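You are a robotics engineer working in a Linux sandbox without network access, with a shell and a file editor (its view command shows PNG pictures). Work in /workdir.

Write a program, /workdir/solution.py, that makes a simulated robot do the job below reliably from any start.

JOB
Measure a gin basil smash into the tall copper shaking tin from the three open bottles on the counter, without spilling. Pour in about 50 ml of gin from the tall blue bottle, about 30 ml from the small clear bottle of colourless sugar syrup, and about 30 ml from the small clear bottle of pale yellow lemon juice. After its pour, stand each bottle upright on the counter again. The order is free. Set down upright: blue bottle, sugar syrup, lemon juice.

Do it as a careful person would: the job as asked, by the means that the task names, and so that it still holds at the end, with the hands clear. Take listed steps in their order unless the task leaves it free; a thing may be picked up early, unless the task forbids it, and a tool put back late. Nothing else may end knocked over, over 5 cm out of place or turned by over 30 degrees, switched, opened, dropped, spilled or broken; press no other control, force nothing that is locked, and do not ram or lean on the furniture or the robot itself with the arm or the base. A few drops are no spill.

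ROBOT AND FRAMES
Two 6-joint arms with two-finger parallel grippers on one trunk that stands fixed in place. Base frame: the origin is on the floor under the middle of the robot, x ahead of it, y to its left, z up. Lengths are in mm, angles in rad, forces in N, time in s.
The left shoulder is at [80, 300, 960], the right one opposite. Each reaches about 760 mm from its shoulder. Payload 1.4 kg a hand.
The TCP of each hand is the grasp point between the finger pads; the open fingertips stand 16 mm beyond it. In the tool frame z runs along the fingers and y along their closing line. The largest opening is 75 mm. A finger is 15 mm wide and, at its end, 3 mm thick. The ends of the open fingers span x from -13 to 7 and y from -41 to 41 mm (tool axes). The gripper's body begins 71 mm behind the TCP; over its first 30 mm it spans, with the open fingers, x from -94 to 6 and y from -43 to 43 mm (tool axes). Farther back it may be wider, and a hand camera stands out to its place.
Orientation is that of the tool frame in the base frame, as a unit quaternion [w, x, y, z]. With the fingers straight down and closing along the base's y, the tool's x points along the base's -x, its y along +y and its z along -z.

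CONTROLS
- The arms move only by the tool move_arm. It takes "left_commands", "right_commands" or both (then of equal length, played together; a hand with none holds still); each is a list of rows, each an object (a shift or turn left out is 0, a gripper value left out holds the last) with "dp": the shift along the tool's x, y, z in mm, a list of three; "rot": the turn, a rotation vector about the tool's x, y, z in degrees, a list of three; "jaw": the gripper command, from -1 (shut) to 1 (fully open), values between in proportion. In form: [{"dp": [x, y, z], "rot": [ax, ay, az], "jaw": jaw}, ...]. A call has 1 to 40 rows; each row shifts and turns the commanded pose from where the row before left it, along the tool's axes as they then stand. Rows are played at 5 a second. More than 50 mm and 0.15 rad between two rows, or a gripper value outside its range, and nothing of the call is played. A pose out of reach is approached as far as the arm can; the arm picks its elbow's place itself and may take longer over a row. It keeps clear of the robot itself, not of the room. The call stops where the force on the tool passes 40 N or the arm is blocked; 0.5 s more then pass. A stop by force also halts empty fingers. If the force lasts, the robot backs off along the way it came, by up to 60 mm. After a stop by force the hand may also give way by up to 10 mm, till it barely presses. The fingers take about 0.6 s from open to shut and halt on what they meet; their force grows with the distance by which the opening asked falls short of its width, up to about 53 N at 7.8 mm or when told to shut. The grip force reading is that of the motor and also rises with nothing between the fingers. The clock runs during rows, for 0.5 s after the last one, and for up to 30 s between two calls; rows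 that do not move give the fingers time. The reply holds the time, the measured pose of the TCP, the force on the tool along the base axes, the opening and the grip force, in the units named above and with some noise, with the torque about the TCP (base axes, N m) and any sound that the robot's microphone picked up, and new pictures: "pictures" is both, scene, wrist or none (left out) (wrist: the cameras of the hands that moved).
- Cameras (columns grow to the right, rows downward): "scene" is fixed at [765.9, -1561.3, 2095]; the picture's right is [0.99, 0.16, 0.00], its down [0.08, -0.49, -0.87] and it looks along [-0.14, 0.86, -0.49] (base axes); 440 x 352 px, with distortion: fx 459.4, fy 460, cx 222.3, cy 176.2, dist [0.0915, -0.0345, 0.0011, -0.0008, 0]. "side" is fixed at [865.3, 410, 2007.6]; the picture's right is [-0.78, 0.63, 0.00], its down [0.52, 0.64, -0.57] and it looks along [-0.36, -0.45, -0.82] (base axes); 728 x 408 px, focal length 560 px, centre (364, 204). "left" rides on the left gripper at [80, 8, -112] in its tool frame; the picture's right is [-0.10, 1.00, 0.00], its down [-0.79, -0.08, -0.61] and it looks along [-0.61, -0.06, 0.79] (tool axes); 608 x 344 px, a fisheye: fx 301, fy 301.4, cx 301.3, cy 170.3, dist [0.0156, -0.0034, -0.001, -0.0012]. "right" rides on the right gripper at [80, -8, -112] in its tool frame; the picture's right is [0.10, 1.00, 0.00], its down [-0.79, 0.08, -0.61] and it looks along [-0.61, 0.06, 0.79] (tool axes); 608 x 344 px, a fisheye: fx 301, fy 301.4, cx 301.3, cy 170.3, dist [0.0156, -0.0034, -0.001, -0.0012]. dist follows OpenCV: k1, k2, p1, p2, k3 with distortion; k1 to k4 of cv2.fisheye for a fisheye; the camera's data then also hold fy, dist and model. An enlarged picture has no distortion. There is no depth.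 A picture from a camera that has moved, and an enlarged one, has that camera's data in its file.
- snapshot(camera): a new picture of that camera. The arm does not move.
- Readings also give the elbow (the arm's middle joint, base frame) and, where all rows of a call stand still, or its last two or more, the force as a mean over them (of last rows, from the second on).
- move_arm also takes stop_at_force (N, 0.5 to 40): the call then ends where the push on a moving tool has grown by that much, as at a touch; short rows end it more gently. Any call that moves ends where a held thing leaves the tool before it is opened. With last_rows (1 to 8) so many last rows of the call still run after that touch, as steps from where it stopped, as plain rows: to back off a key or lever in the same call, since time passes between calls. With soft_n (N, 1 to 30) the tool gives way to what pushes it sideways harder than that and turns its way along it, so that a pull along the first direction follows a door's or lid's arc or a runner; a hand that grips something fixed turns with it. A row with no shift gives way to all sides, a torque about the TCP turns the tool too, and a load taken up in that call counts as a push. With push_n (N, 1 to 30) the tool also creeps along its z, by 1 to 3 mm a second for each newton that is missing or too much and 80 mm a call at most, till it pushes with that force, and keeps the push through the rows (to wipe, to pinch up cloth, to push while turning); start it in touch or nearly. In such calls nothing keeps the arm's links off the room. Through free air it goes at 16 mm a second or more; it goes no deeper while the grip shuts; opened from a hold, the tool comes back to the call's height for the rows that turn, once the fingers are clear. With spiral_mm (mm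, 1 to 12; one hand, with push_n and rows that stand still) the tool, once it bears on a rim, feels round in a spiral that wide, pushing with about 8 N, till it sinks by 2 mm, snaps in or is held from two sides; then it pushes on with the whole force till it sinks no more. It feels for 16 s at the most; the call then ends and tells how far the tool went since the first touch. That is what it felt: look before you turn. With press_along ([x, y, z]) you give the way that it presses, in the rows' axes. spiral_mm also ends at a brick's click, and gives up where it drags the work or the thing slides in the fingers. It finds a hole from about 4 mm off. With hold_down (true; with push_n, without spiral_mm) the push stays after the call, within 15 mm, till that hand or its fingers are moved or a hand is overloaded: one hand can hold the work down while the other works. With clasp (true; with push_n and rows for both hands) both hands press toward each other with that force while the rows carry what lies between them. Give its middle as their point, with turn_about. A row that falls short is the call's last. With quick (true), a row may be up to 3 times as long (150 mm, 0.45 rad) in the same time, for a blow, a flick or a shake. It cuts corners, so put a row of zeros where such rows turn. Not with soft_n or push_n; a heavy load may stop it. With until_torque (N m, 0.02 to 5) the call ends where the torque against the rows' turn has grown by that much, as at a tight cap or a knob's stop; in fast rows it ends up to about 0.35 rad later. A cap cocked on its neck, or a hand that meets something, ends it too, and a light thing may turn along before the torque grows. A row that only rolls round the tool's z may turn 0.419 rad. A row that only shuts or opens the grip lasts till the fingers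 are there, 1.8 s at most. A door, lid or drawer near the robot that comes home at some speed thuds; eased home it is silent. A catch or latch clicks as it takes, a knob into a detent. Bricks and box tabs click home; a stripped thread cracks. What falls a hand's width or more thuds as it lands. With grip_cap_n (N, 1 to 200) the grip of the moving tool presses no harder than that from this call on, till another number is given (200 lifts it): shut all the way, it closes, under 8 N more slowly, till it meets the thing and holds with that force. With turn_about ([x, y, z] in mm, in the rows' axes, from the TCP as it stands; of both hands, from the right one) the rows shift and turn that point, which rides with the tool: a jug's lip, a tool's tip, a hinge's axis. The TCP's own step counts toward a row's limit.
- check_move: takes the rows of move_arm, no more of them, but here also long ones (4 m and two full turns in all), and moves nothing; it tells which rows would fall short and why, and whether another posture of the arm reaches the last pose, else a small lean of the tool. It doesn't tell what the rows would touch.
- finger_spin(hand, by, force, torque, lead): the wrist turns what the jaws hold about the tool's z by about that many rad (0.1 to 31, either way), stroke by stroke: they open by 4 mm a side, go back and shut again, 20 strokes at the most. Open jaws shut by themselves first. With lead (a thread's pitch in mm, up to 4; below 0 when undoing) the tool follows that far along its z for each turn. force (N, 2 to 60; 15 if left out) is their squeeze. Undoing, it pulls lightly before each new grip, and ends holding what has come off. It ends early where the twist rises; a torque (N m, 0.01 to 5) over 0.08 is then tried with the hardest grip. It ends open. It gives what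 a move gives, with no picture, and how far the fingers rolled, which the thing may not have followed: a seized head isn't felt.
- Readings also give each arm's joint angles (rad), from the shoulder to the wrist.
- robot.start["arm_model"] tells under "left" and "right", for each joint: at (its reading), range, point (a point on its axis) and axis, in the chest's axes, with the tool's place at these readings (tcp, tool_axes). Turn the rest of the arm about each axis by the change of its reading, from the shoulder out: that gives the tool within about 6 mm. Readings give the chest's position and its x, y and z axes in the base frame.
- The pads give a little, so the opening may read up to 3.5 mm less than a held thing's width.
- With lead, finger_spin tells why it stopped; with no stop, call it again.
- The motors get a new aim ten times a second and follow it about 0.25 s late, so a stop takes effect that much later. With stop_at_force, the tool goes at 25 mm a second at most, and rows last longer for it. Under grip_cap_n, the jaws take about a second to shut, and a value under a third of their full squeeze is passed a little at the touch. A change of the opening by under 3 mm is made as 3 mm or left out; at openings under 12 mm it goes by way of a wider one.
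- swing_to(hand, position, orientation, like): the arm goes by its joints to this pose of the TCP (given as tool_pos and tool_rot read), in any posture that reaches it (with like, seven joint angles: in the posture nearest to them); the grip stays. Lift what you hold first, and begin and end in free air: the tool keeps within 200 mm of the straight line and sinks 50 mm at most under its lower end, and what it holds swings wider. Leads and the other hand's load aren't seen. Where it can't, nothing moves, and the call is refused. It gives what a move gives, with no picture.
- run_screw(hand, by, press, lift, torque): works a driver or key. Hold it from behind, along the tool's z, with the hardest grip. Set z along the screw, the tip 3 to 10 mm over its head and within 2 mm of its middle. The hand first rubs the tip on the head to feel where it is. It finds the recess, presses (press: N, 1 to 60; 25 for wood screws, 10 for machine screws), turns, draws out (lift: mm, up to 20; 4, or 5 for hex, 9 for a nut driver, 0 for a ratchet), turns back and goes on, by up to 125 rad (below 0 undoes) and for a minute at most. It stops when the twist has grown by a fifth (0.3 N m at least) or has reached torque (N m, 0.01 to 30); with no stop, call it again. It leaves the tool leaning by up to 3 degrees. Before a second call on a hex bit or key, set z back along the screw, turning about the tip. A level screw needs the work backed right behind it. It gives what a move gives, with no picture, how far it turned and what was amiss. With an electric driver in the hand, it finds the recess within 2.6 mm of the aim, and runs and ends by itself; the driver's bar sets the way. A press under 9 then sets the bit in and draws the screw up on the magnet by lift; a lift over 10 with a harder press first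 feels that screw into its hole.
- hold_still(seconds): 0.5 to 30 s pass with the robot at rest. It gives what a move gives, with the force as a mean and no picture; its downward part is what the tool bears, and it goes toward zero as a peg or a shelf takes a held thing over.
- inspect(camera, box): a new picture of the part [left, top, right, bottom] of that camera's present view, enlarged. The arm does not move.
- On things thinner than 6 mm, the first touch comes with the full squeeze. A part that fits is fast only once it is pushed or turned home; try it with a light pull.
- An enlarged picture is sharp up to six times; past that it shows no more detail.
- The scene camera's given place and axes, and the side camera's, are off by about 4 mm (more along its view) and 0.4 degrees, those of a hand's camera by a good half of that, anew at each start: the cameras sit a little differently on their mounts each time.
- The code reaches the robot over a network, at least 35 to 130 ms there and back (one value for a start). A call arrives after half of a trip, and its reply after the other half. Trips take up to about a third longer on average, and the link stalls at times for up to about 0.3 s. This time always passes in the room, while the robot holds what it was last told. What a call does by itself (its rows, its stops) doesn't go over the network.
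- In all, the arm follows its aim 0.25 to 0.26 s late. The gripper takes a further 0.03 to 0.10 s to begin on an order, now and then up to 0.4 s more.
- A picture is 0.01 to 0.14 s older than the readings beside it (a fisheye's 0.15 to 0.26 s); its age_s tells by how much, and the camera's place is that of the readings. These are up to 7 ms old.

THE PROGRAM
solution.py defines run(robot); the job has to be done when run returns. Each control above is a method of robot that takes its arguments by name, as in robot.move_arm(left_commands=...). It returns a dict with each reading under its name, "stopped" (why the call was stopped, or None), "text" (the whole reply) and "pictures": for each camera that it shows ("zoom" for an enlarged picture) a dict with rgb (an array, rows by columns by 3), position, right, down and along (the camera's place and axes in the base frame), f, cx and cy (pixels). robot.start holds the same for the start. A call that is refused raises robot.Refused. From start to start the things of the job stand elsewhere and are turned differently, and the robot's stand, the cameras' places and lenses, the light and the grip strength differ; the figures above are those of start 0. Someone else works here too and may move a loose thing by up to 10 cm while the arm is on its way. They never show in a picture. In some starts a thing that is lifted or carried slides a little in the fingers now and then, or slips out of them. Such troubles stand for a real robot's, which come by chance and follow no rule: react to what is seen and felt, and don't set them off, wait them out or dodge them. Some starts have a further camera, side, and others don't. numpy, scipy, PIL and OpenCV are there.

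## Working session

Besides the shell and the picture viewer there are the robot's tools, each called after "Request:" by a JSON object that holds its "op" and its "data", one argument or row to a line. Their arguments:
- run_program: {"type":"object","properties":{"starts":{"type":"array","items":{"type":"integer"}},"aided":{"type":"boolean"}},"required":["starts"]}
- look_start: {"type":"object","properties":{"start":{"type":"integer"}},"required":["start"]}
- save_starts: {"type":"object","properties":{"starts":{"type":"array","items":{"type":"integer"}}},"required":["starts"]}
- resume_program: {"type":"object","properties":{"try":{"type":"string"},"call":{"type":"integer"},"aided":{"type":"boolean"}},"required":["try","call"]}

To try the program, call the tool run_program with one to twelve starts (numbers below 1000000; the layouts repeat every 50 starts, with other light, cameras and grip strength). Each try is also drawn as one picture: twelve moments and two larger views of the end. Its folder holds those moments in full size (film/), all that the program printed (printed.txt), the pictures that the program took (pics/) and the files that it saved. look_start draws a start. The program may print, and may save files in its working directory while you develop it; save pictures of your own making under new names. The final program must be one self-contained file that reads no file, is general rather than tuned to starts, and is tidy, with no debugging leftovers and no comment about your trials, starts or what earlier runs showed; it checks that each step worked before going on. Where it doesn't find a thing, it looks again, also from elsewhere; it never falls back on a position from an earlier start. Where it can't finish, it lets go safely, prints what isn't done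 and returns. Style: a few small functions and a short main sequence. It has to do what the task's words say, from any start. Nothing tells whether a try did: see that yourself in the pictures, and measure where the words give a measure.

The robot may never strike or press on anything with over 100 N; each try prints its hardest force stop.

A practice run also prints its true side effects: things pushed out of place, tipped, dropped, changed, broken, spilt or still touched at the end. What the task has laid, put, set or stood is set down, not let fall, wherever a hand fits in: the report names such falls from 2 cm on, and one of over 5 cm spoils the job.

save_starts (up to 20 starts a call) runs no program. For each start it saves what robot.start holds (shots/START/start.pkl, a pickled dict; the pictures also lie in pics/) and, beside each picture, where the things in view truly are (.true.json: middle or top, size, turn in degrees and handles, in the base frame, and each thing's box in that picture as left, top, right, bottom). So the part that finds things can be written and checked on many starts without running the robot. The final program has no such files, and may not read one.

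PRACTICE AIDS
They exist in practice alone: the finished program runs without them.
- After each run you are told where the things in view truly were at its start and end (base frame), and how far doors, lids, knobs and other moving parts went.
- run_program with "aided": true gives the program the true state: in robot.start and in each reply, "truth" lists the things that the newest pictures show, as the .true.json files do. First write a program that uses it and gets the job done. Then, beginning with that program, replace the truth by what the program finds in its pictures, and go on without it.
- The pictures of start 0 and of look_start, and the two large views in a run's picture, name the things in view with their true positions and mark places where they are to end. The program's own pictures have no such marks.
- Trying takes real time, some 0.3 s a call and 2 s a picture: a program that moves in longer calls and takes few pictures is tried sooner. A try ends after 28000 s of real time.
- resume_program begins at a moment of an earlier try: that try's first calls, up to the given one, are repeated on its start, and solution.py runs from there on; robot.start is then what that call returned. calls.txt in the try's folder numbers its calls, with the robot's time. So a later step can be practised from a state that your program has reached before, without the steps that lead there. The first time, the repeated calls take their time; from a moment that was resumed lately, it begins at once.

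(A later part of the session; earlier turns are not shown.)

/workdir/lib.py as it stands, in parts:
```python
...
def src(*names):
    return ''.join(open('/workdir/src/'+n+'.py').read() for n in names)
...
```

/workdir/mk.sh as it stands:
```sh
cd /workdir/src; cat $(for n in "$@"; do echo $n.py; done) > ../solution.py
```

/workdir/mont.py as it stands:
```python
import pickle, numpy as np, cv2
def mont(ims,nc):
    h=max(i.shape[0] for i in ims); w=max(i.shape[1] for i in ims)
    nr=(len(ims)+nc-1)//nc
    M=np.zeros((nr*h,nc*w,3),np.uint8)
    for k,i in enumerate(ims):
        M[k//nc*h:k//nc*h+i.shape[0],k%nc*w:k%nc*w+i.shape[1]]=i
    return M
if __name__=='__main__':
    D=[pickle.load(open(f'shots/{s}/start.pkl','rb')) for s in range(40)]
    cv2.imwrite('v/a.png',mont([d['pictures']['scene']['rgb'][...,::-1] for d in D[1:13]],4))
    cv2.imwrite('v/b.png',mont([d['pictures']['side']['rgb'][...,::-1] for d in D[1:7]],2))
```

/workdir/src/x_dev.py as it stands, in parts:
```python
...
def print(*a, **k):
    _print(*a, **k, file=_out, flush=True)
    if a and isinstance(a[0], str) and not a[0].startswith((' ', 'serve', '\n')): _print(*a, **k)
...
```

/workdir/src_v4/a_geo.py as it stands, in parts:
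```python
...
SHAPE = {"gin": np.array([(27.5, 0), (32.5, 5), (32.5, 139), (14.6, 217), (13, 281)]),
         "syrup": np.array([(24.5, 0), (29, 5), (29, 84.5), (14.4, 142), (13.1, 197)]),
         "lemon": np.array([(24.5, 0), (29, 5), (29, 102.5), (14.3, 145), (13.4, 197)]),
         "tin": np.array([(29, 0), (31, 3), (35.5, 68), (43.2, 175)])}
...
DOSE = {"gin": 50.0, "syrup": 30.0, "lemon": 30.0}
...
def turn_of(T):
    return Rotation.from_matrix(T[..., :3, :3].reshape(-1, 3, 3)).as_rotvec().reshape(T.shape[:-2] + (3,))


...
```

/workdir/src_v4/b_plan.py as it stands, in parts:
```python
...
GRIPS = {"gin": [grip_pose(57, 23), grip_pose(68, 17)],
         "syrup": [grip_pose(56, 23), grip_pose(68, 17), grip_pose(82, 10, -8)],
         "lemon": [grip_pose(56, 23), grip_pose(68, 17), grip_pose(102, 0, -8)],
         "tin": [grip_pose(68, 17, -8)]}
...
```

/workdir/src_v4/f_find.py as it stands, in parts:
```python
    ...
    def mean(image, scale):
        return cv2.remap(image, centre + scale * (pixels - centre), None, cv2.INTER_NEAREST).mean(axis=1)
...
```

```bash
cd /workdir; cat > t52.py <<'E'
from lib import *
exec(src('a_geo','b_plan'))
rows=pickle.load(open(sys.argv[1],'rb')); old=pickle.load(open('t49.pkl','rb'))
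T=[]
for n in dict.fromkeys(r[0] for r in rows):
    for e in pickle.load(open(f'runs/{n}/log.pkl','rb')):
        if e['tag']!='level': continue
        name=e['name']
        if e['fresh']: G0=min(GRIPS[name],key=lambda G:norm(turn_of(inv(G)@e['before'])))
        c=np.array([(inv(t['tool']@G0)@(t['centre']+[1]))[:3] for t in e['truths'] if 'centre' in t])
        T.append((c.mean(0) if len(c)==2 else np.full(3,np.nan),np.degrees(turn_of(inv(G0)@e['grip']))[1],inv(G0)[0,3]))
keys=['old']+list(rows[0][5]); E=[]
for r,o,t in zip(rows,old,T):
    v={'old':o[5]['old'][:3]+(t[1],)+o[5]['old'][4:],**r[5]}; H=SHAPE[r[1]][-1,1]/2
    E.append([[t[2]-x[4]+np.sin(np.radians(x[3]))*(H-x[2])-t[0][0], H-x[2]-t[0][2]] for x in v.values()])
E=np.array(E); gid=np.cumsum([r[3] for r in rows]); D=E.copy()
for g in set(gid): D[gid==g]-=np.nanmedian(E[gid==g][:3],axis=0)
np.set_printoptions(precision=2)
for name in DOSE:
    m=np.array([r[1]==name for r in rows]); print(name,keys,'rms x',np.sqrt(np.nanmean(D[m,:,0]**2,0)),'z',np.sqrt(np.nanmean(D[m,:,1]**2,0)),'mean x',np.nanmean(D[m,:,0],0))
np.set_printoptions(precision=1)
for r,o,d in zip(rows,old,D):
    if np.abs(d[1:,0]).max()>4.2 or (np.abs(d[0,0])>3.5 and r[1]!='gin'): print(r[0],r[1],'F' if r[3] else ' ','T' if r[4] else ' ',d[:,0],' | '.join('%.1f(%.1f) @%.0f p%.1f x%.1f s%.2f'%x[:6] for x in [o[5]['old'],*r[5].values()][:2]))
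E
python t52.py t51.pkl 2>/dev/null
```

```text
gin ['old', 'twice', 'narrow', 'fixed'] rms x [1.97 0.89 0.95 0.98] z [0.88 0.82 0.82 0.8 ] mean x [1.03 0.15 0.27 0.29]
syrup ['old', 'twice', 'narrow', 'fixed'] rms x [1.99 0.9  0.92 1.  ] z [1.03 0.62 0.65 0.63] mean x [0.93 0.21 0.26 0.3 ]
lemon ['old', 'twice', 'narrow', 'fixed'] rms x [2.59 1.1  1.14 1.06] z [0.95 0.57 0.57 0.53] mean x [1.3  0.26 0.37 0.13]
051_start60 lemon   T [ 3.8  1.5  1.7 -2. ] 44.6(2.2) @47 p1.0 x3.6 s0.42 | 43.8(1.9) @47 p0.3 x6.2 s0.45
051_start60 lemon     [ 3.5  2.7  2.3 -1.8] 41.2(1.5) @50 p0.6 x4.0 s0.36 | 40.4(1.4) @50 p0.7 x5.8 s0.42
051_start60 lemon     [ 3.6 -0.4 -0.6 -0.8] 39.2(2.5) @54 p1.0 x4.0 s0.41 | 36.8(1.5) @53 p1.4 x9.2 s0.44
051_start65 lemon     [ 3.5 -1.  -1.2 -1.6] 39.2(5.3) @71 p1.7 x3.6 s0.34 | 37.8(4.9) @69 p-0.8 x7.3 s0.37
051_start66 lemon   T [ 4.5 -0.4 -0.7 -0.6] 57.2(6.0) @64 p4.6 x7.3 s0.36 | 54.2(5.9) @62 p3.4 x12.1 s0.46
051_start66 lemon     [ 4.8 -0.4 -0.3 -0.6] 57.2(4.4) @64 p-0.4 x7.6 s0.36 | 54.2(4.8) @62 p3.4 x12.1 s0.46
051_start66 lemon   T [ 6.2 -0.5 -0.9 -0.8] 48.2(6.3) @66 p1.0 x8.1 s0.38 | 44.8(6.6) @64 p4.9 x14.4 s0.46
051_start66 lemon     [ 6.3 -0.2 -0.4 -0.2] 48.0(7.4) @66 p1.4 x8.5 s0.38 | 44.6(4.9) @64 p5.5 x14.6 s0.47
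051_start67 syrup     [6.2 0.3 0.3 0.3] 52.6(2.1) @64 p3.3 x9.8 s0.41 | 49.0(1.7) @63 p7.3 x15.4 s0.50
051_start67 syrup     [6.7 0.2 0.5 0.1] 52.6(2.9) @65 p4.0 x10.0 s0.38 | 49.0(3.0) @63 p7.4 x15.9 s0.51
051_start67 syrup   T [ 5.7 -0.2  0.  -0.6] 47.0(2.8) @65 p-3.2 x10.2 s0.41 | 44.0(2.0) @63 p7.6 x15.6 s0.50
051_start67 syrup     [6.6 1.2 1.3 0.9] 46.6(2.9) @64 p-3.3 x10.3 s0.42 | 44.0(2.4) @63 p7.5 x15.2 s0.51
051_start67 syrup   T [ 6.1  0.   0.5 -0. ] 42.8(2.6) @64 p-3.3 x10.5 s0.39 | 40.0(3.5) @63 p7.1 x15.9 s0.50
051_start67 syrup     [6.1 0.4 0.9 0.6] 42.8(2.1) @64 p-3.4 x10.6 s0.41 | 39.8(2.9) @63 p7.2 x15.8 s0.51
051_start67 syrup   T [5.4 0.3 0.6 0. ] 41.0(2.5) @64 p-3.8 x10.7 s0.42 | 38.8(3.9) @63 p7.3 x15.4 s0.51
051_start67 syrup     [ 5.6  0.3  0.7 -0. ] 41.2(2.7) @64 p3.4 x10.9 s0.42 | 38.8(3.4) @63 p7.3 x15.7 s0.51
051_start69 lemon   T [3.6 1.4 1.6 1.4] 49.8(3.3) @66 p1.7 x6.1 s0.40 | 48.6(3.6) @65 p1.5 x8.8 s0.42
051_start69 lemon     [3.6 1.1 1.2 1. ] 50.0(4.4) @66 p1.9 x6.4 s0.41 | 48.6(4.2) @65 p1.2 x9.0 s0.43
051_start59 lemon   T [6.7 0.7 0.8 0.7] 40.0(7.0) @58 p1.6 x5.5 s0.39 | 37.8(6.8) @56 p-0.1 x10.3 s0.51
051_start59 lemon     [7.1 1.1 1.  1.1] 40.0(7.6) @58 p1.8 x5.6 s0.39 | 37.8(7.4) @56 p0.0 x10.3 s0.52
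051_start59 lemon   T [7.8 1.4 1.3 1.8] 38.4(7.2) @61 p1.9 x6.0 s0.41 | 36.0(8.6) @59 p0.1 x11.2 s0.49
051_start59 lemon     [7.1 1.2 1.1 1.6] 41.6(1.2) @64 p0.6 x6.1 s0.28 | 35.6(1.1) @62 p0.5 x12.0 s0.40
051_start59 lemon     [6.6 1.5 1.8 1.4] 37.6(8.5) @64 p0.4 x6.3 s0.39 | 36.0(7.5) @62 p-0.3 x11.1 s0.50
051_start59 lemon     [6.7 1.  1.3 0.9] 38.2(9.2) @64 p1.8 x6.7 s0.40 | 36.2(8.6) @62 p-0.4 x11.1 s0.49
050_start0 lemon F   [-5.3 -0.2 -0.3  0.3] 53.4(6.0) @52 p0.7 x5.2 s0.59 | 53.2(5.8) @52 p0.7 x5.5 s0.57
050_start19 syrup   T [ 3.5 -0.2 -0.1 -0. ] 46.2(2.4) @58 p0.7 x4.1 s0.45 | 44.8(2.0) @57 p-0.9 x7.5 s0.52
050_start24 gin F   [ 0.5 -4.8 -2.6 -2.6] 83.2(4.4) @66 p-0.8 x-4.4 s0.48 | 84.6(5.0) @67 p-0.5 x-5.7 s0.46
050_start50 syrup   T [3.1 0.9 1.4 4.8] 55.4(3.8) @59 p3.2 x6.1 s0.41 | 52.8(4.6) @58 p2.8 x10.8 s0.44
050_start50 syrup   T [5.7 1.6 1.9 1.4] 55.6(3.2) @63 p-0.7 x6.4 s0.37 | 52.0(4.4) @61 p3.1 x11.9 s0.47
050_start50 syrup   T [8.4 2.  1.6 1.5] 52.6(3.1) @63 p1.0 x6.9 s0.32 | 48.0(5.4) @62 p5.2 x15.1 s0.45
050_start50 lemon   T [ 5.3 -1.5  0.  -1. ] 53.8(4.4) @57 p3.8 x4.6 s0.41 | 50.2(4.0) @56 p2.3 x10.4 s0.48
050_start50 lemon   T [ 6.  -1.3  0.1 -0.1] 48.6(4.0) @57 p-2.3 x4.8 s0.42 | 45.4(4.0) @56 p1.7 x10.7 s0.51
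045_start36 syrup   T [1.3 4.7 5.3 4.2] 37.4(1.2) @60 p-0.9 x2.9 s0.39 | 38.6(1.2) @61 p-0.2 x0.2 s0.46
045_start36 syrup     [1.7 6.  6.  5.5] 45.0(5.0) @67 p-1.3 x2.8 s0.45 | 46.6(5.6) @69 p0.4 x-0.4 s0.50
045_start36 lemon F   [-4.4  0.   0.   0. ] 41.8(4.2) @57 p0.7 x3.0 s0.43 | 42.0(4.2) @57 p1.0 x2.9 s0.45
045_start36 lemon   T [ 5.8 -0.1 -0.3 -0.1] 38.8(3.3) @64 p5.8 x3.3 s0.29 | 35.0(3.4) @62 p4.3 x12.4 s0.46
045_start36 lemon   T [ 6.2  1.   1.3 -0.5] 37.6(5.1) @64 p1.2 x3.6 s0.32 | 34.4(4.9) @61 p3.8 x11.0 s0.43
```

```bash
cd /workdir; ls; ls src; wc -l src/*.py; cat dev.sh
```

```text
__pycache__
cal.pkl
dev.py
dev.sh
dev.txt
ev.pkl
fake.py
grid.py
lay.py
lib.py
mk.sh
mont.py
pics
reg.pkl
runs
shots
show.py
sol_dev.py
solution.py
src
src_v1
src_v2
src_v3
src_v4
start0
t1.py
t10.py
t11.py
t12.py
t13.pkl
t13.py
t14.py
t15.pkl
t15.py
t16.py
t17.pkl
t17.py
t18.py
t19.py
t19.txt
t2.py
t20.py
t21.py
t22.py
t23.pkl
t23.py
t24.py
t25.py
t26.pkl
t26.py
t27.py
t28.py
t29.py
t3.py
t30.py
t31.py
t32.py
t33.py
t34.py
t35.py
t36.pkl
t36.py
t37.py
t38.py
t39.pkl
t39.py
t4.py
t40.py
t41.py
t42.py
t42_both_4.pkl
t42_close_outline_0.pkl
t42_close_outline_4.pkl
t43.py
t44.pkl
t44.py
t45.py
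t46.py
t47.py
t48.py
t49.pkl
t49.py
t5.py
t50.py
t51.pkl
t51.py
t52.py
t6.py
t7.py
t8.py
t9.py
t_plan.py
tab.py
tips.py
tt.py
v
a_geo.py
b_plan.py
d_cam.py
e_fit.py
f_belief.py
f_find.py
g_hand.py
g_level.py
h_steps.py
x_cal.py
x_collect.py
x_dev.py
x_dev0.py
x_main.py
x_pour.py
x_probe.py
x_t.py
  145 src/a_geo.py
  181 src/b_plan.py
   38 src/d_cam.py
  104 src/e_fit.py
   54 src/f_belief.py
  106 src/f_find.py
  124 src/g_hand.py
   87 src/g_level.py
  275 src/h_steps.py
   33 src/x_cal.py
   18 src/x_collect.py
   35 src/x_dev.py
   23 src/x_dev0.py
   24 src/x_main.py
   74 src/x_pour.py
   49 src/x_probe.py
   15 src/x_t.py
 1385 total
cd /workdir; sh mk.sh a_geo b_plan d_cam e_fit f_belief f_find g_hand g_level h_steps x_dev
```

```bash
cd /workdir; cat src/g_level.py
```

```text
# ---------------------------------------------------------------- reading a held bottle

LEVELS = np.arange(6, 115, 0.2)


def wall(picture, radius, heights, up=UP):
    """The log colours on rings round a bottle's near side, square to up; the picture is given in the bottle's frame."""
    ring = circle(radius, 0, bearing(picture["position"]) + np.linspace(-1.2, 1.2, 72))
    points = ring + (heights[:, None, None] - (ring @ up / up[2])[:, None]) * UP
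    return cv2.remap(np.log(picture["rgb"].astype(np.float32) + 25), project(picture, points).astype(np.float32), None, cv2.INTER_LINEAR,
                     borderMode=cv2.BORDER_REPLICATE)


def level_scores(picture, name, up=UP):
    """How clearly a picture shows an edge of the liquid at each level."""
    step = np.gradient(cv2.GaussianBlur(wall(picture, BORE[name][0], LEVELS, up), (0, 0), 0.7, sigmaY=2), axis=0)
    if name == "lemon":
        step = step @ np.float32([[0.2, 1.5], [0.2, 1.5], [0.2, -3]])
    along = norm(cv2.blur(step, (15, 1)), axis=2)
    return ((along / np.sqrt(cv2.blur((step ** 2).sum(axis=2), (15, 21)) + 2e-5)) ** 3).mean(axis=1)


def slid(grip):
    """The height on a bottle at which the fingers hold it."""
    return inv(grip)[2, 3]


def foot_shows(picture, name):
    """Whether the floor of the liquid is where it should be; the gin's may be faint if the blue begins at the foot."""
    blue = wall(picture, SHAPE[name][0, 0], np.array([-2, -1.2, 1.2, 2])) @ [-1, 0, 1]
    floor = level_scores(picture, name)[np.abs(LEVELS - BORE[name][1]) < 1.3].max()
    print('    foot %.2f %.1f' % (np.median(blue[2:] - blue[:2]), floor), end='')  # dev
    return floor > {"gin": 0.55 if np.median(blue[2:] - blue[:2]) > 0.25 else 1.5, "syrup": 0.55, "lemon": 2.0}[name]


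def fit_held(pictures, name, grip, fresh):
    """The held bottle's frame in the tool frame, and whether its foot shows; if that has slid out of view, its sides tell how far."""
    def posed(x):
        return nudge(grip @ pose(slid(grip) * UP), x, [3, 2.5, 4] if fresh else [0.8, 0.5, 4], [1 if fresh else 0.3, 2.5, 0]) @ grip @ pose(-2 * UP)
    def sides(name, eye):
        return flanks(SHAPE[name], eye, np.arange(1, SHAPE[name][-1, 1], 2))
    maps, slides = np.mean([edge_maps(picture, 8) for picture in pictures], axis=0), np.arange(0, 90, 2)
    x, _, weight = fit(maps, pictures[0]["f"] / 125, lambda x: trace(pictures[0], name, posed(x), close_outline), 6)
    lower = posed(inv(np.eye(6) + weight) @ weight @ x) @ pose(vec(0, 0, -slides))
    scores = edge_values(widen(maps, 2), trace(pictures[0], name, lower, sides)).sum(axis=1) - 0.05 * slides
    print('    gain %.1f at %d' % (scores.max() - scores[0], slides[scores.argmax()]), end='')  # dev
    if scores.max() > scores[0] + 7:
        return lower[scores.argmax()], False
    seen = any([foot_shows(carried(picture, inv(lower[0])), name) for picture in pictures])
    return lower[0 if seen else 5], seen


def look_at_held(hand, wait):
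    return hand.look(box_round(GRIPS[hand.held][0], 34, -20, 130), wait)


def gauge(hand, upright, fresh):
    """The ml in the held bottle and whether its level shows plainly; None if it has slid too far to tell."""
    name, pictures, ups = hand.held, [], []
    truths = []  # dev
    for T in gauging(upright):
        hand.swing(T)
        pictures.append(look_at_held(hand, 2))
        ups.append(hand.measured()[2, :3])
        truths.append(dict(TRUE.get(name, {}), tool=hand.measured()))  # dev
    before = hand.grip  # dev
    hand.grip, seen = fit_held(pictures, name, hand.grip, fresh)
    scores = np.array([sum(level_scores(carried(picture, inv(hand.grip)), name, up @ hand.grip[:3, :3] + [0, lean, 0]) for picture, up in zip(pictures, ups))
                       for lean in np.linspace(-0.06, 0.06, 7)]).max(axis=0) * (LEVELS > 16)
    level = LEVELS[scores.argmax()]
    LOG.append(dict(tag='level', name=name, side=hand.side, pictures=pictures, ups=ups, grip=hand.grip, before=before, fresh=fresh, level=level, t=hand.reply['t'], truths=truths))  # dev
    print('\n  level %.1f score %.2f/%.2f seen %d' % (level, scores.max() / 2, scores[np.abs(LEVELS - level) > 3].max() / 2, seen), inv(hand.grip)[:3, 3], np.degrees(turn_of(inv(GRIPS[name][0]) @ hand.grip)), [round(float(SHAPE[name][-1, 1] / 2 - (inv(t['tool'] @ hand.grip) @ (t['centre'] + [1]))[2]), 1) for t in truths if 'centre' in t])  # dev
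    plain = scores.max() > 1.7 * scores[np.abs(LEVELS - level) > 3].max()
    return (np.pi * BORE[name][0] ** 2 * (level - BORE[name][1]) / 1000, plain) if seen else None


def measure(hand, upright, fresh):
    """The ml in the held bottle, once two gaugings in a row agree; 0 if its level is hidden, and None if they tell nothing."""
    readings = [gauge(hand, upright, fresh)]
    while readings[-1] and len(readings) < 4:
        readings.append(gauge(hand, upright, False))
        if readings[-1]:
            volumes, plain = zip(*readings[-2:])
            if np.ptp(volumes) < 3 or not any(plain):
                return np.mean(volumes) * any(plain)
```

```bash
cd /workdir; cat src/h_steps.py
```

```text
# ---------------------------------------------------------------- picking and placing

def look_at(hand, name, doubt, close=False):
    """Find a standing thing exactly, whose place is known to about doubt; of the dark gin bottle only the lower part serves."""
    place, lower = hand.belief.places()[name], close or name == "gin"
    picture = hand.look(box_round(inv(hand.measured()) @ pose(place), 35 + doubt, -25, 140 if lower else SHAPE[name][-1, 1] + 10))
    hand.belief.set_places({name: place}, doubt)
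    seen = hand.belief.sight(picture, [name], 0.28 if close else 0.33, close_outline if lower else outline)
    keep('near' if close else 'stand', picture, name=name, place=place, found=hand.belief.places()[name], dq=hand.belief[hand.side])  # dev
    print('  look', name, hand.side, hand.belief[name] - place[:2], 'err', hand.belief[name] - true_places().get(name, place)[:2], np.degrees(hand.belief[hand.side]))  # dev
    if not seen:
        raise Trouble(f"the {name} is not standing where it was")
    return hand.belief.places()[name]


def face(hand, name, yaw):
    """Bring the open hand in front of a thing, and look till it is where it is expected; gives its place."""
    for _ in range(4):
        expected = hand.belief.places()[name]
        hand.travel(standing(expected - 125 * heading(yaw), yaw, LOOKING))
        place = look_at(hand, name, 12)
        if norm(place - expected) < 15:
            return place
    raise Trouble(f"the {name} is not seen clearly")


def grasp(hand, name, yaw, grip):
    hand.go(standing(face(hand, name, yaw) - 45 * heading(yaw), yaw, grip if slid(grip) < 70 else GRIPS[name][1]), 5)
    hand.settle()
    hand.go(standing(look_at(hand, name, 6, close=True), yaw, grip), 5, hand.trim)
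    hand.settle()
    print('  off goal %.1f' % hand.miss())  # dev
    if hand.miss() > 7:
        raise Trouble(f"the hand did not get round the {name}")
    hand.held, hand.grip = name, grip
    hand.set_jaw(-1)
    print('  gap', hand.reply[hand.side + '_finger_gap'])  # dev
    if not hand.holds():
        raise Trouble("the fingers closed on nothing")


def lift(hand):
    """Raise the gripped bottle off the counter; tells whether it came along."""
    hand.load = MASS[hand.held]
    hand.swing(pose(60 * UP - 20 * heading(bearing(hand.goal()[:3, 2]))) @ hand.goal())
    grip, seen = fit_held([look_at_held(hand, 0.5)], hand.held, hand.grip, fresh=True)
    print('\n  lifted', hand.held, seen, inv(grip)[:3, 3], hand.gap(), (hand.measured() - hand.goal())[:3, 3], TRUE.get(hand.held, {}).get('foot_top_z'))  # dev
    return hand.holds() and slid(grip) < slid(hand.grip) + 15


def let_down(hand):
    """Lower what may hang in the fingers till the counter takes it, and let go."""
    hand.load = 0.0
    hand.resume()
    while 12 < hand.gap() < 70 and hand.goal()[2, 3] > max(COUNTER + 70, hand.measured()[2, 3] - 15):
        hand.swing(pose(-15 * UP) @ hand.goal())
        print('   down', hand.goal()[2, 3] - COUNTER, hand.measured()[2, 3] - COUNTER, hand.gap())  # dev
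    hand.resume()
    let_go(hand)


def let_go(hand):
    """Open the fingers and draw back from what they held."""
    hand.set_jaw(1)
    hand.held, hand.grip = None, None
    back = -heading(bearing(hand.goal()[:3, 2]))
    hand.go(pose(60 * back) @ hand.goal(), 5)
    hand.go(pose(65 * back + 15 * UP) @ hand.goal(), 4)


def stand_down(hand, waiting, twist=0.0):
    name = hand.held
    spot, yaw = choose_spot(hand.side, name, hand.belief.places(), hand.grip, waiting, twist, hand.belief.home is not None)
    print(' put', name, spot[:2] - hand.belief[name], 'yaw %.2f' % yaw)  # dev
    hand.belief.set_places({name: spot}, 5)
    hand.travel(standing(spot, yaw, hand.grip), lower=True)
    let_go(hand)
    look_at(hand, name, 8)


def rest(hand):
    if norm((hand.goal() - lookouts(hand.side)[-1])[:3, 3]) > 70:
        hand.travel(lookouts(hand.side)[-1])


def working(hands, side):
    """That hand, once the other is out of its way."""
    rest(hands["left" if side == "right" else "right"])
    return hands[side]


def slide_tin(hands, belief, shifts):
    """Move the tin along the counter by the best of these shifts, without lifting it."""
    room, side, yaw, shift = plan_slide(belief.places(), shifts)
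    print('slide', room, side, yaw, shift)  # dev
    if room < MARGIN:
        raise Trouble("no hand can move the tin")
    hand = working(hands, side)
    grasp(hand, "tin", yaw, GRIPS["tin"][0])
    belief.set_places({"tin": belief.places()["tin"] + shift}, 10)
    hand.go(pose(shift) @ hand.goal(), 20, hand.trim)
    hand.settle()
    let_go(hand)


# ---------------------------------------------------------------- pouring

SLUGGISH = 60.0                      # with so many ml above the lip, half of them come out in one tip
HEAD_START = {"gin": -0.2, "syrup": 1.8, "lemon": 1.4}       # degrees added to the first tilt, for the give of the wrist
DROOP = 0.044                        # rad by which the loaded hand hangs down, away from its shoulder


def retained(name, tilts):
    """How many ml stay in a bottle at these tilts."""
    shape, (bore, floor) = SHAPE[name], BORE[name]
    heights = np.arange(floor, shape[-1, 1])
    r = np.interp(heights, *shape.T[::-1]) - shape[2, 0] + bore
    c = np.clip((r[-1] - (shape[-1, 1] - heights) / np.tan(tilts)[:, None]) / r, -1, 1)
    return (r ** 2 * (np.arccos(c) - c * np.sqrt(1 - c ** 2))).sum(axis=1) / 1000


def tilt_for(name, volume, amount):
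    """The tilt at which one tip pours about that amount from a bottle that holds volume."""
    tilts = np.radians(np.arange(105, 60, -0.5))
    excess = (amount + np.sqrt(amount ** 2 + 4 * amount * SLUGGISH)) / 2
    return np.interp(volume - excess, retained(name, tilts), tilts)


class Dose:
    """The measuring of one liquid, in short tips; each tip teaches how far the next has to go."""

    def __init__(self, name):
        self.name, self.grips, self.twist = name, 0, 0.0
        self.full, self.volume, self.doubted = None, None, np.inf
        self.side, self.tilt, self.offsets = None, None, dict.fromkeys(SHOULDER, np.radians(HEAD_START[name]))

    def missing(self):
        return DOSE[self.name] - (0 if self.full is None else self.full - self.volume)

    def done(self):
        return self.missing() < 0.06 * DOSE[self.name]

    def due(self):
        return not self.done() and self.grips < 10

    def portion(self):
        return 0.5 * self.missing() + 1

    def next_tilt(self, side, fresh):
        """The tilt for the next portion; a little less in a fresh grip."""
        self.side, self.tilt = side, tilt_for(self.name, self.volume, self.portion()) + self.offsets[side] - 0.01 * fresh
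        return self.tilt

    def accept(self, volume):
        """Take in a reading; a surprising one only counts once a new grip has given it again."""
        if self.full is None:
            likely = volume > DOSE[self.name] + 30
        else:
            likely = -5 < self.volume - volume < (5 if self.tilt is None else self.portion() + 13)
        if not likely and abs(volume - self.doubted) > 5:
            print('  DOUBT', self.name, self.volume, volume)  # dev
            self.doubted = volume
            return False
        if self.tilt is not None:
            print('  TIP', self.name, 'vol %.1f over %.2f offset %.2f got %.1f' % (self.volume, np.degrees(self.tilt - tilt_for(self.name, self.volume, 0)), np.degrees(self.offsets[self.side]), self.volume - volume))  # dev
            change = self.tilt - tilt_for(self.name, self.volume, max(self.volume - volume, 0.3)) - self.offsets[self.side]
            self.offsets[self.side] = np.clip(self.offsets[self.side] + min(change, 0.7 * change), -0.1, 0.12)
        self.full, self.volume, self.tilt, self.doubted = self.full or volume, volume, None, np.inf
        return True


def tip(hand, way, ready, tilt):
    """Tip the bottle over the tin for a moment, and bring it upright again."""
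    back = np.array([1, 0.75, 0.54, 0.36, 0.22, 0.11, 0.04, 0, 0, 0, 0, 0, 0, 0.15, 0.45, 0.8])
    droop = DROOP * np.cos(way[2] - joints_for(hand.side, tilted(hand.held, hand.grip, *way, tilt))[0])
    arc = pose(vec(0, 0, 8 * back)) @ tilted(hand.held, hand.grip, *way, tilt - droop - 0.35 * back)
    q, start, below = (joints_for(hand.side, T) for T in (arc, ready, pose(-30 * UP) @ ready))
    hand.swing(ready)
    LOG.append(dict(tag='tip', name=hand.held, tilt=tilt, way=way, side=hand.side, offsets=hand.belief[hand.side], tin=hand.belief['tin'], true=dict(TRUE)))  # dev
    try:
        hand.follow(np.concatenate([np.linspace(start, q[0], 12)[1:-1], q, np.linspace(q[-1], below, 13)[1:], [(below + start) / 2, start]]))
    except Trouble:
        if (hand.measured() @ hand.grip)[2, 2] < 0.5:
            hand.swing(arc[0])
        hand.swing(ready)
        raise


def pour(hand, dose, tin_seen):
    """Tip the held bottle till the dose is out, or till it has to be gripped anew."""
    _, way, ready = plan_pour(hand.side, dose.name, hand.belief.places(), hand.grip)
    print('  lip', way[0] - hand.belief.places()['tin'], np.degrees(way[2] - way[1]).round(), 'tin err', hand.belief['tin'] - true_places().get('tin', UP)[:2])  # dev
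    highest = slid(hand.grip) + 10
    hand.travel(ready)
    for tips in range(14):
        volume = measure(hand, ready, fresh=not tips)
        dose.twist = 0.55 if volume == 0 else 0.0
        if not (volume and dose.accept(volume)) or dose.done() or slid(hand.grip) > highest:
            return
        watch_tin(hand.robot, tin_seen)
        tip(hand, way, ready, dose.next_tilt(hand.side, fresh=not tips))


def due(doses):
    return [name for name, dose in doses.items() if dose.due()]


def serve(hands, belief, doses, tin_seen):
    """Take the bottle that is best taken next, pour from it if that can be done from there, and stand it down again."""
    prospects = {name: prospect(name, belief.places()) for name in due(doses)}
    name = max(prospects, key=lambda name: prospects[name][0] + 5 * (name == "gin"))
    (merit, side, grip), dose = prospects[name], doses[name]
    room, yaw = plan_reach(side, name, belief.places(), grip, dose.twist)
    dose.grips += 1
    print('serve', name, side, round(merit), round(slid(grip)), 't', hands[side].reply['t'], 'yaw %.2f' % yaw)  # dev
    if room < MARGIN:
        raise Trouble(f"no hand gets at the {name}")
    hand = working(hands, side)
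    fake(belief, name, dose, yaw)  # dev
    grasp(hand, name, yaw, grip)
    if not lift(hand):
        return let_down(hand)
    if merit > -25:
        pour(hand, dose, tin_seen)
    stand_down(hand, due(doses), dose.twist)


def work(hands, belief, doses, tin_seen):
    """Pour what can be poured with the tin where it is, then slide the tin aside or home if need be; tells whether nothing is left to do."""
    stuck = [name for name in due(doses) if hindered(name, belief.places())]
    if stuck and belief.home is None:
        belief.home = tin_seen
    while set(due(doses)) - set(stuck):
        serve(hands, belief, doses, tin_seen)
    if due(doses):
        slide_tin(hands, belief, helpful_shifts(belief.places(), due(doses)))
    elif belief.home is not None and norm(belief.home - tin_seen) > 25:
        slide_tin(hands, belief, [belief.home - tin_seen])
    else:
        return True


def withdraw(hand):
    """Stand down what the hand holds, and go clear of everything."""
    if hand.holds() and hand.load:
        stand_down(hand, [])
    elif hand.held or min(norm(hand.measured()[:2, 3] - hand.belief[name]) for name in SHAPE) < 80:
        let_down(hand)
    rest(hand)


def run(robot):
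    note(robot.start)  # dev
    belief = Belief()
    hands = {side: Hand(robot, side, belief) for side in SHOULDER}
    doses, finished = {name: Dose(name) for name in DOSE}, False
    for attempt in range(14):
        try:
            finished = work(hands, belief, doses, survey(robot, hands, belief, shift=[0, -40, -20][attempt % 3]))
        except Trouble as trouble:
            print("Trouble:", trouble)
        finally:  # dev
            print(' cpu', time.process_time())  # dev
            dump()  # dev
        for hand in hands.values():
            with contextlib.suppress(Trouble):
                withdraw(hand)
        if finished:
            break
    for dose in doses.values():
        print(f"{dose.name}: {DOSE[dose.name] - dose.missing():.0f} of {DOSE[dose.name]:.0f} ml poured", "" if dose.done() else "- not done")
    if belief.home is not None and not finished:
        print("The tin may not be back in its place.")
```

```bash
cd /workdir; cat src/a_geo.py src/b_plan.py
```

```text
import contextlib
import itertools

import cv2
import numpy as np
from numpy.linalg import inv, norm
from scipy.linalg import block_diag
from scipy.sparse.csgraph import shortest_path
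from scipy.spatial.transform import Rotation

UP = np.array([0.0, 0.0, 1.0])
COUNTER = 940.0                      # height of the counter top
CLUTTER = 150.0                      # height of the glassware at the back of the counter
SHOULDER = {"left": np.array([60.0, 300.0, 960.0]), "right": np.array([60.0, -300.0, 960.0])}

# Outlines as (radius, height), in mm.
SHAPE = {"gin": np.array([(27.5, 0), (32.5, 5), (32.5, 139), (14.6, 217), (13, 281)]),
         "syrup": np.array([(24.5, 0), (29, 5), (29, 84.5), (14.4, 142), (13.1, 197)]),
         "lemon": np.array([(24.5, 0), (29, 5), (29, 102.5), (14.3, 145), (13.4, 197)]),
         "tin": np.array([(29, 0), (31, 3), (35.5, 68), (43.2, 175)])}
BORE = {"gin": (29.7, 8.8), "syrup": (26.5, 8.8), "lemon": (26.5, 8.8)}     # the liquid's radius, and the height of its floor
MASS = {"gin": 0.6, "syrup": 0.33, "lemon": 0.33}
DOSE = {"gin": 50.0, "syrup": 30.0, "lemon": 30.0}

# The arm: link lengths, the wrist's centre in the tool frame, joint limits and give (rad per N m).
UPPER, FORE, FORE_BEND, WRIST_LINK = 264.0, 252.2, 0.240, 74.0
WRIST = np.array([-44.0, 0.0, -166.4])
LOW = np.radians([-140, -50, 27, -74, 8, -112])
HIGH = np.radians([140, 112, 170, 84, 172, 112])
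GIVE = 1 / np.array([80.0, 80.0, 70.0, 10.0, 10.0, 10.0])


class Trouble(Exception):
    """A step did not work."""


# ---------------------------------------------------------------- poses and kinematics

def unit(v):
    return v / norm(v, axis=-1, keepdims=True)


def dot(a, b):
    return np.sum(a * b, axis=-1)


def vec(*parts):
    return np.stack(np.broadcast_arrays(*parts), axis=-1).astype(float)


def heading(angle):
    return vec(np.cos(angle), np.sin(angle), 0)


def bearing(v):
    return np.arctan2(v[..., 1], v[..., 0])


def combinations(*values):
    return [a.ravel() for a in np.meshgrid(*values)]


def pose(shift=(0, 0, 0), turn=(0, 0, 0)):
    """4 x 4 poses from shifts and rotation vectors."""
    shift, turn = np.broadcast_arrays(np.asarray(shift, float), np.asarray(turn, float))
    T = np.zeros(shift.shape[:-1] + (4, 4))
    T[..., :3, :3] = Rotation.from_rotvec(turn.reshape(-1, 3).copy()).as_matrix().reshape(shift.shape + (3,))
    T[..., :3, 3], T[..., 3, 3] = shift, 1
    return T


def turn_of(T):
    return Rotation.from_matrix(T[..., :3, :3].reshape(-1, 3, 3)).as_rotvec().reshape(T.shape[:-2] + (3,))


def carry(T, points):
    """Points (n x 3) of the frames T in the frame that T is given in."""
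    return points @ np.swapaxes(T[..., :3, :3], -1, -2) + T[..., None, :3, 3]


def strides(poses):
    """The length of each step between poses, as a share of the longest row that the arm takes."""
    steps = inv(poses[:-1]) @ poses[1:]
    return np.maximum(norm(steps[:, :3, 3], axis=1) / 50, norm(turn_of(steps), axis=1) / 0.15)


def between(A, B, n):
    """n evenly spaced poses after A, up to B."""
    s = np.linspace(0, 1, n + 1)[1:, None]
    T = A[..., None, :, :] @ pose(turn=s * turn_of(inv(A) @ B)[..., None, :])
    T[..., :3, 3] = (1 - s) * A[..., None, :3, 3] + s * B[..., None, :3, 3]
    return T


def joints_for(side, T):
    """Joint angles, elbow up, for tool poses; the arm is stretched toward those out of reach."""
    w = carry(T, WRIST[None])[..., 0, :] - SHOULDER[side]
    out, z = heading(bearing(w)), T[..., :3, 2]
    left = np.cross(UP, out)
    link = unit(z - left * dot(z, left)[..., None])
    axis = np.cross(left, link)
    p = w - WRIST_LINK * link - 20 * out
    far, rise = np.clip(norm(p, axis=-1), 50, UPPER + FORE - 2.6), np.arctan2(p[..., 2], dot(p, out))
    upper = rise + np.arccos((UPPER ** 2 + far ** 2 - FORE ** 2) / (2 * UPPER * far))
    fore = rise - np.arccos((FORE ** 2 + far ** 2 - UPPER ** 2) / (2 * FORE * far)) - FORE_BEND
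    return vec(bearing(w), np.pi / 2 - upper, upper - fore, fore - np.arctan2(link[..., 2], dot(link, out)),
               np.arccos(dot(z, left)), np.arctan2(-dot(T[..., :3, 1], axis), dot(T[..., :3, 0], axis)))


def arm_at(side, q):
    """The tool's pose, and a point and the axis of each joint, at joint angles q."""
    out = heading(q[..., 0])
    left = np.cross(UP, out)
    def sloping(a):
        return np.cos(a)[..., None] * out - np.sin(a)[..., None] * UP
    slope = q[..., 1] + q[..., 2] - np.pi / 2
    top = SHOULDER[side] + 20 * out
    elbow = top + UPPER * sloping(q[..., 1] - np.pi / 2)
    end, link = elbow + FORE * sloping(slope - FORE_BEND), sloping(slope + q[..., 3])
    wrist, axis = end + WRIST_LINK * link, np.cross(left, link)
    z = np.sin(q[..., 4, None]) * link + np.cos(q[..., 4, None]) * left
    T = pose(wrist)
    T[..., :3, :3] = np.stack([axis, np.cross(z, axis), z], axis=-1)
    T = T @ pose(turn=vec(0, 0, q[..., 5])) @ pose(-WRIST)
    points = np.stack([top - 20 * out, top, elbow, end, wrist, wrist], axis=-2)
    return T, points, np.stack([UP + 0 * out, left, left, left, axis, z], axis=-2)


def tool_at(side, q):
    return arm_at(side, q)[0]


def sag(side, q):
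    """How far each joint gives under one kilogram between the fingers."""
    T, points, axes = arm_at(side, q)
    lever = (T[..., None, :3, 3] - points) / 1000
    return GIVE * dot(axes, np.cross(lever, -9.81 * UP))


def paced(side, stops, most=100):
    """Rows of joint angles that pass through the stops at an even, moderate speed."""
    fine = np.concatenate([np.linspace(a, b, 10) for a, b in zip(stops, stops[1:])])
    way = np.r_[0, np.cumsum(strides(tool_at(side, fine)))]
    marks = np.linspace(0, way[-1], min(int(2.2 * way[-1]) + 2, most) + 1)[1:]
    return np.column_stack([np.interp(marks, way, joint) for joint in fine.T])


# ---------------------------------------------------------------- planning

def grip_pose(height, pitch, depth=3):
    """A bottle's frame (origin at its foot, z up its axis, x away from the hand) in the tool frame."""
    return pose(turn=[0, -np.radians(90 + pitch), 0]) @ pose([-depth, 0, -height])


# The best grips come first; the later ones reach farther.
GRIPS = {"gin": [grip_pose(57, 23), grip_pose(68, 17)],
         "syrup": [grip_pose(56, 23), grip_pose(68, 17), grip_pose(82, 10, -8)],
         "lemon": [grip_pose(56, 23), grip_pose(68, 17), grip_pose(102, 0, -8)],
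         "tin": [grip_pose(68, 17, -8)]}
LOOKING = grip_pose(78, 23)          # like a grip, but farther from the counter
MARGIN = 8.0                         # the least room that a plan has to leave
SWERVES = np.radians(np.arange(-55, 56, 5))      # by how much a hand's way may differ from its arm's direction
SPOTS = vec(*combinations([450, 530], np.arange(-320, 301, 77)), COUNTER)        # where bottles may be stood


def standing(place, yaw, grip):
    """The tool's pose that holds a bottle upright at place."""
    return pose(place, vec(0, 0, yaw)) @ inv(grip)


def tilted(name, grip, lip, yaw, toward, tilt):
    """The tool's pose that tilts a bottle toward a bearing, with the middle of its mouth at lip."""
    return pose(lip, np.cross(UP, heading(toward)) * np.asarray(tilt)[..., None]) @ standing(-SHAPE[name][-1, 1] * UP, yaw, grip)


def gauging(upright):
    """Two poses that lean a held bottle toward the camera and to either side, to show its level."""
    return [upright @ pose(turn=[0, -0.22, 0]) @ pose(WRIST, angle * UP) @ pose(-WRIST) for angle in (-0.3, 0.3)]


def lookouts(side, shift=0.0):
    """Two poses from which a hand's camera sees the counter; the hand rests at the last."""
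    sign = np.sign(SHOULDER[side][1])
    return [standing(vec(x, sign * y, COUNTER + z), sign * yaw, grip_pose(68, pitch))
            for x, y, z, yaw, pitch in [(237, 206 + shift, 175, -0.5, 45), (285, 362 + shift, 100, -0.6, 38)]]


def balls_round(name=None, grip=None):
    """Spheres (x, y, z, radius) in the tool frame round the hand and its camera, and round the bottle that it holds."""
    half = 37.5 if name is None else SHAPE[name][2, 0]
    finger = [(-3, 0, 8, 8), (-10, 0, -15, 15), (-20, 3, -42, 21), (-10, 9, -72, 21), (-45, 9, -72, 21), (-79, 6, -73, 18)]
    body = [(-44, 0, -88, 30), (-44, 0, -125, 33), (-44, 0, -166, 38), (30, 0, -112, 12), (55, 0, -112, 14), (80, 0, -112, 17)]
    balls = np.array([(x, s * (y + half), z, r) for x, y, z, r in finger for s in (-1, 1)] + body)
    if name is None:
        return balls
    heights = np.linspace(half - 8, SHAPE[name][-1, 1] - 8, 7)
    return np.r_[balls, np.c_[carry(grip, vec(0, 0, heights)), np.interp(heights, *SHAPE[name].T[::-1]) + 2]]


def within_limits(q):
    return np.all((q > LOW) & (q < HIGH), axis=-1)


def clearance(side, q, balls, places, back=np.inf):
    """Least distance of arm, hand and load from the counter, the things at places and any glassware beyond x = back."""
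    T, links, _ = arm_at(side, q)
    arm = np.array([(0, 0, 0, 1, 0, 0), (0, 0, 0.25, 0.75, 0, 0), (0, 0, 0.5, 0.5, 0, 0), (0, 0, 0.75, 0.25, 0, 0)]) @ links
    x, y, z = np.moveaxis(np.concatenate([carry(T, balls[:, :3]), arm], axis=-2) - COUNTER * UP, -1, 0)
    free = np.minimum(z, np.hypot(np.maximum(back - x, 0), np.maximum(z - CLUTTER, 0))) + 20
    for name, place in places.items():
        shape, away = SHAPE[name], np.hypot(x - place[0], y - place[1])
        columns = [shape[-1]] if name == "tin" else [shape[2] + [0, 15], [shape[2:4, 0].mean(), shape[3, 1] - 10], shape[4]]
        for radius, top in columns:
            free = np.minimum(free, np.hypot(np.maximum(away - radius, 0), np.maximum(z - top, 0)))
    return np.where(within_limits(q), (free - np.r_[balls[:, 3], 48, 40, 40, 40]).min(axis=-1), -100.0)


def without(places, name):
    return {k: v for k, v in places.items() if k != name}


def reach_room(side, name, places, grip, yaw, above=0.0):
    """The room that the open hand has on its way to a thing's place, from each of these directions."""
    line = places[name] - heading(yaw)[:, None] * np.array([[0], [0], [25], [55], [85], [125]]) + above * UP * np.eye(6, 1)
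    return clearance(side, joints_for(side, standing(line, yaw[:, None], grip)), balls_round(), without(places, name)).min(axis=-1)


def plan_reach(side, name, places, grip, twist=0.0, above=0.0):
    """The room on the best way to a thing's place, and the direction of that way."""
    yaw = bearing(places[name] - SHOULDER[side]) + SWERVES
    room = reach_room(side, name, places, grip, yaw, above)
    best = np.argmax(np.minimum(room, 25) - 12 * (SWERVES - twist) ** 2)
    return room[best], yaw[best]


def plan_pour(side, name, places, grip):
    """The room that the best way of pouring into the tin has, that way as (lip, yaw, toward), and the upright pose before it."""
    tin = places["tin"]
    swerve, way, rise, aside = combinations(np.radians(np.arange(-45, 46, 9)), np.radians([-105, -90, -78, 78, 90, 105]),
                                            [45, 55, 65, 75, 82, 90], [0, 6, 12, 18])
    cost = 0.2 * rise + 0.03 * aside ** 2 + 20 * np.abs(np.cos(way)) + 3 * swerve ** 2
    yaw = bearing(tin - SHOULDER[side]) + swerve
    lip = tin + (175 + rise[:, None]) * UP - 16 * heading(yaw + way) - aside[:, None] * heading(yaw)
    arc = np.array([tilted(name, grip, lip, yaw, yaw + way, np.radians(tilt)) for tilt in (70, 84, 96)])
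    q = joints_for(side, arc)
    cost += 0.04 * np.maximum(45 - np.degrees(q[..., 2]).min(axis=0), 0) ** 2       # a straight arm is weak and misreads forces
    able = within_limits(q).all(axis=0) | (cost == cost.min())
    cost, lip, yaw, way, rise, arc = *(a[able] for a in (cost, lip, yaw, way, rise)), arc[:, able]
    out = bearing(arc[1, :, :3, 3] - SHOULDER[side])
    ready = standing(SHOULDER[side] + 420 * heading(out) + (110 + rise[:, None]) * UP, out + 0.35 * np.sign(yaw - out), grip)
    stops = joints_for(side, np.array([*gauging(ready), pose(-30 * UP) @ ready, *arc]))
    path = np.concatenate([stops, np.linspace(stops[2], stops[3], 8)[1:-1]])
    room = clearance(side, path, balls_round(name, grip), without(places, name), tin[0] + 50).min(axis=0)
    best = np.argmax(np.minimum(room, 16) + 3 * np.minimum(room, MARGIN + 2) - cost)
    return room[best], (lip[best], yaw[best], yaw[best] + way[best]), ready[best]


def plan_route(side, start, end, balls, places, grip):
    """Joint angles to pass through from start to end, by way of upright poses in front of the shoulder."""
    radius, yaw, lift = combinations([270, 350, 440], np.radians(np.arange(-50, 51, 20)), [85, 215])
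    spots = SHOULDER[side] * [1, 1, 0] + radius[:, None] * heading(yaw) + (COUNTER + lift[:, None]) * UP
    stops = np.concatenate([[start, end], joints_for(side, standing(spots, yaw, grip))])
    a, b = np.triu_indices(len(stops), 1)
    room = clearance(side, np.linspace(stops[a], stops[b], 9), balls, places, 600)
    cost = np.zeros((len(stops), len(stops)))
    cost[a, b] = 80 + 200 * norm(stops[a] - stops[b], axis=1) + (np.maximum(45 - room, 0) ** 2).sum(axis=0)
    previous = shortest_path(cost, directed=False, indices=1, return_predecessors=True)[1]
    route = [0]
    while route[-1] != 1:
        route.append(previous[route[-1]])
    return stops[route]


def rooms(name, places):
    """The room for reaching a bottle and for pouring it, by each hand in each grip."""
    return np.minimum([[[plan(side, name, places, grip)[0] for grip in GRIPS[name]] for side in SHOULDER] for plan in (plan_reach, plan_pour)], 25)


def prospect(name, places):
    """How well a bottle can be poured from its place, or else be brought to a better one; and by which hand and grip."""
    reach, pour = rooms(name, places)
    rank, both = np.arange(len(GRIPS[name])), np.minimum(reach, pour)
    merit = np.where(both > MARGIN, both - 30 * rank, reach + min(pour.max() - 15, 0) - 50 - 5 * rank)
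    side, k = np.unravel_index(merit.argmax(), merit.shape)
    return merit.max(), list(SHOULDER)[side], GRIPS[name][k]


def hindered(name, places):
    """Whether the tin's place alone keeps a bottle from being reached or poured."""
    return rooms(name, {k: places[k] for k in (name, "tin")}).max(axis=(1, 2)).min() < MARGIN + 2


def helpful_shifts(places, waiting):
    """Shifts of the tin after which the waiting bottles can be reached and poured."""
    distance, angle = combinations([40, 65, 90, 115, 140], np.radians(np.arange(70, 291, 20)))
    return [shift for shift in distance[:, None] * heading(angle)
            if all(rooms(name, {**places, "tin": places["tin"] + shift}).max(axis=(1, 2)).min() > MARGIN + 5 for name in waiting)]


def plan_slide(places, shifts):
    """The room for the best of these shifts of the tin, and the hand, its direction and that shift."""
    choices, tin = [(-100, -100, None, None, None)], places["tin"]
    for side, shift in itertools.product(SHOULDER, shifts):
        path, yaw = np.linspace(tin, tin + shift, 5), bearing(tin - SHOULDER[side]) + SWERVES
        room = np.min([reach_room(side, "tin", {**places, "tin": place}, GRIPS["tin"][0], yaw) for place in path], axis=0)
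        room = np.minimum(room, min(norm(path[1:] - places[name], axis=1).min() for name in DOSE) - 78)
        merit = np.minimum(room, 20) - 5 * SWERVES ** 2 - 0.05 * norm(shift)
        choices.append((merit.max(), room[merit.argmax()], side, yaw[merit.argmax()], shift))
    return max(choices, key=lambda choice: choice[0])[1:]


def choose_spot(side, name, places, grip, waiting, twist, aloof):
    """Where and from which direction to stand a held bottle, so that the waiting ones can still be poured.
    With twist, it is to be gripped again from another direction; with aloof, it has to leave room round the tin."""
    choices = []
    for spot in [places[name], *SPOTS]:
        after = {**places, name: spot}
        room, yaw = plan_reach(side, name, after, grip, -twist, above=45)
        room = min(room, *(norm(spot - place) - 85 for place in without(places, name).values()))
        merit = sum(prospect(other, after)[0] for other in waiting) if room > MARGIN else -1000
        if twist:
            merit += 60 * min(plan_reach(side, name, after, grip, twist)[1] - yaw, 1.0)
        merit += 0.12 * aloof * norm(spot - places["tin"])
        choices.append((merit + 2 * min(room, 25) - 0.02 * norm(spot - places[name]), yaw, tuple(spot)))
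    _, yaw, spot = max(choices)
    return np.array(spot), yaw
```

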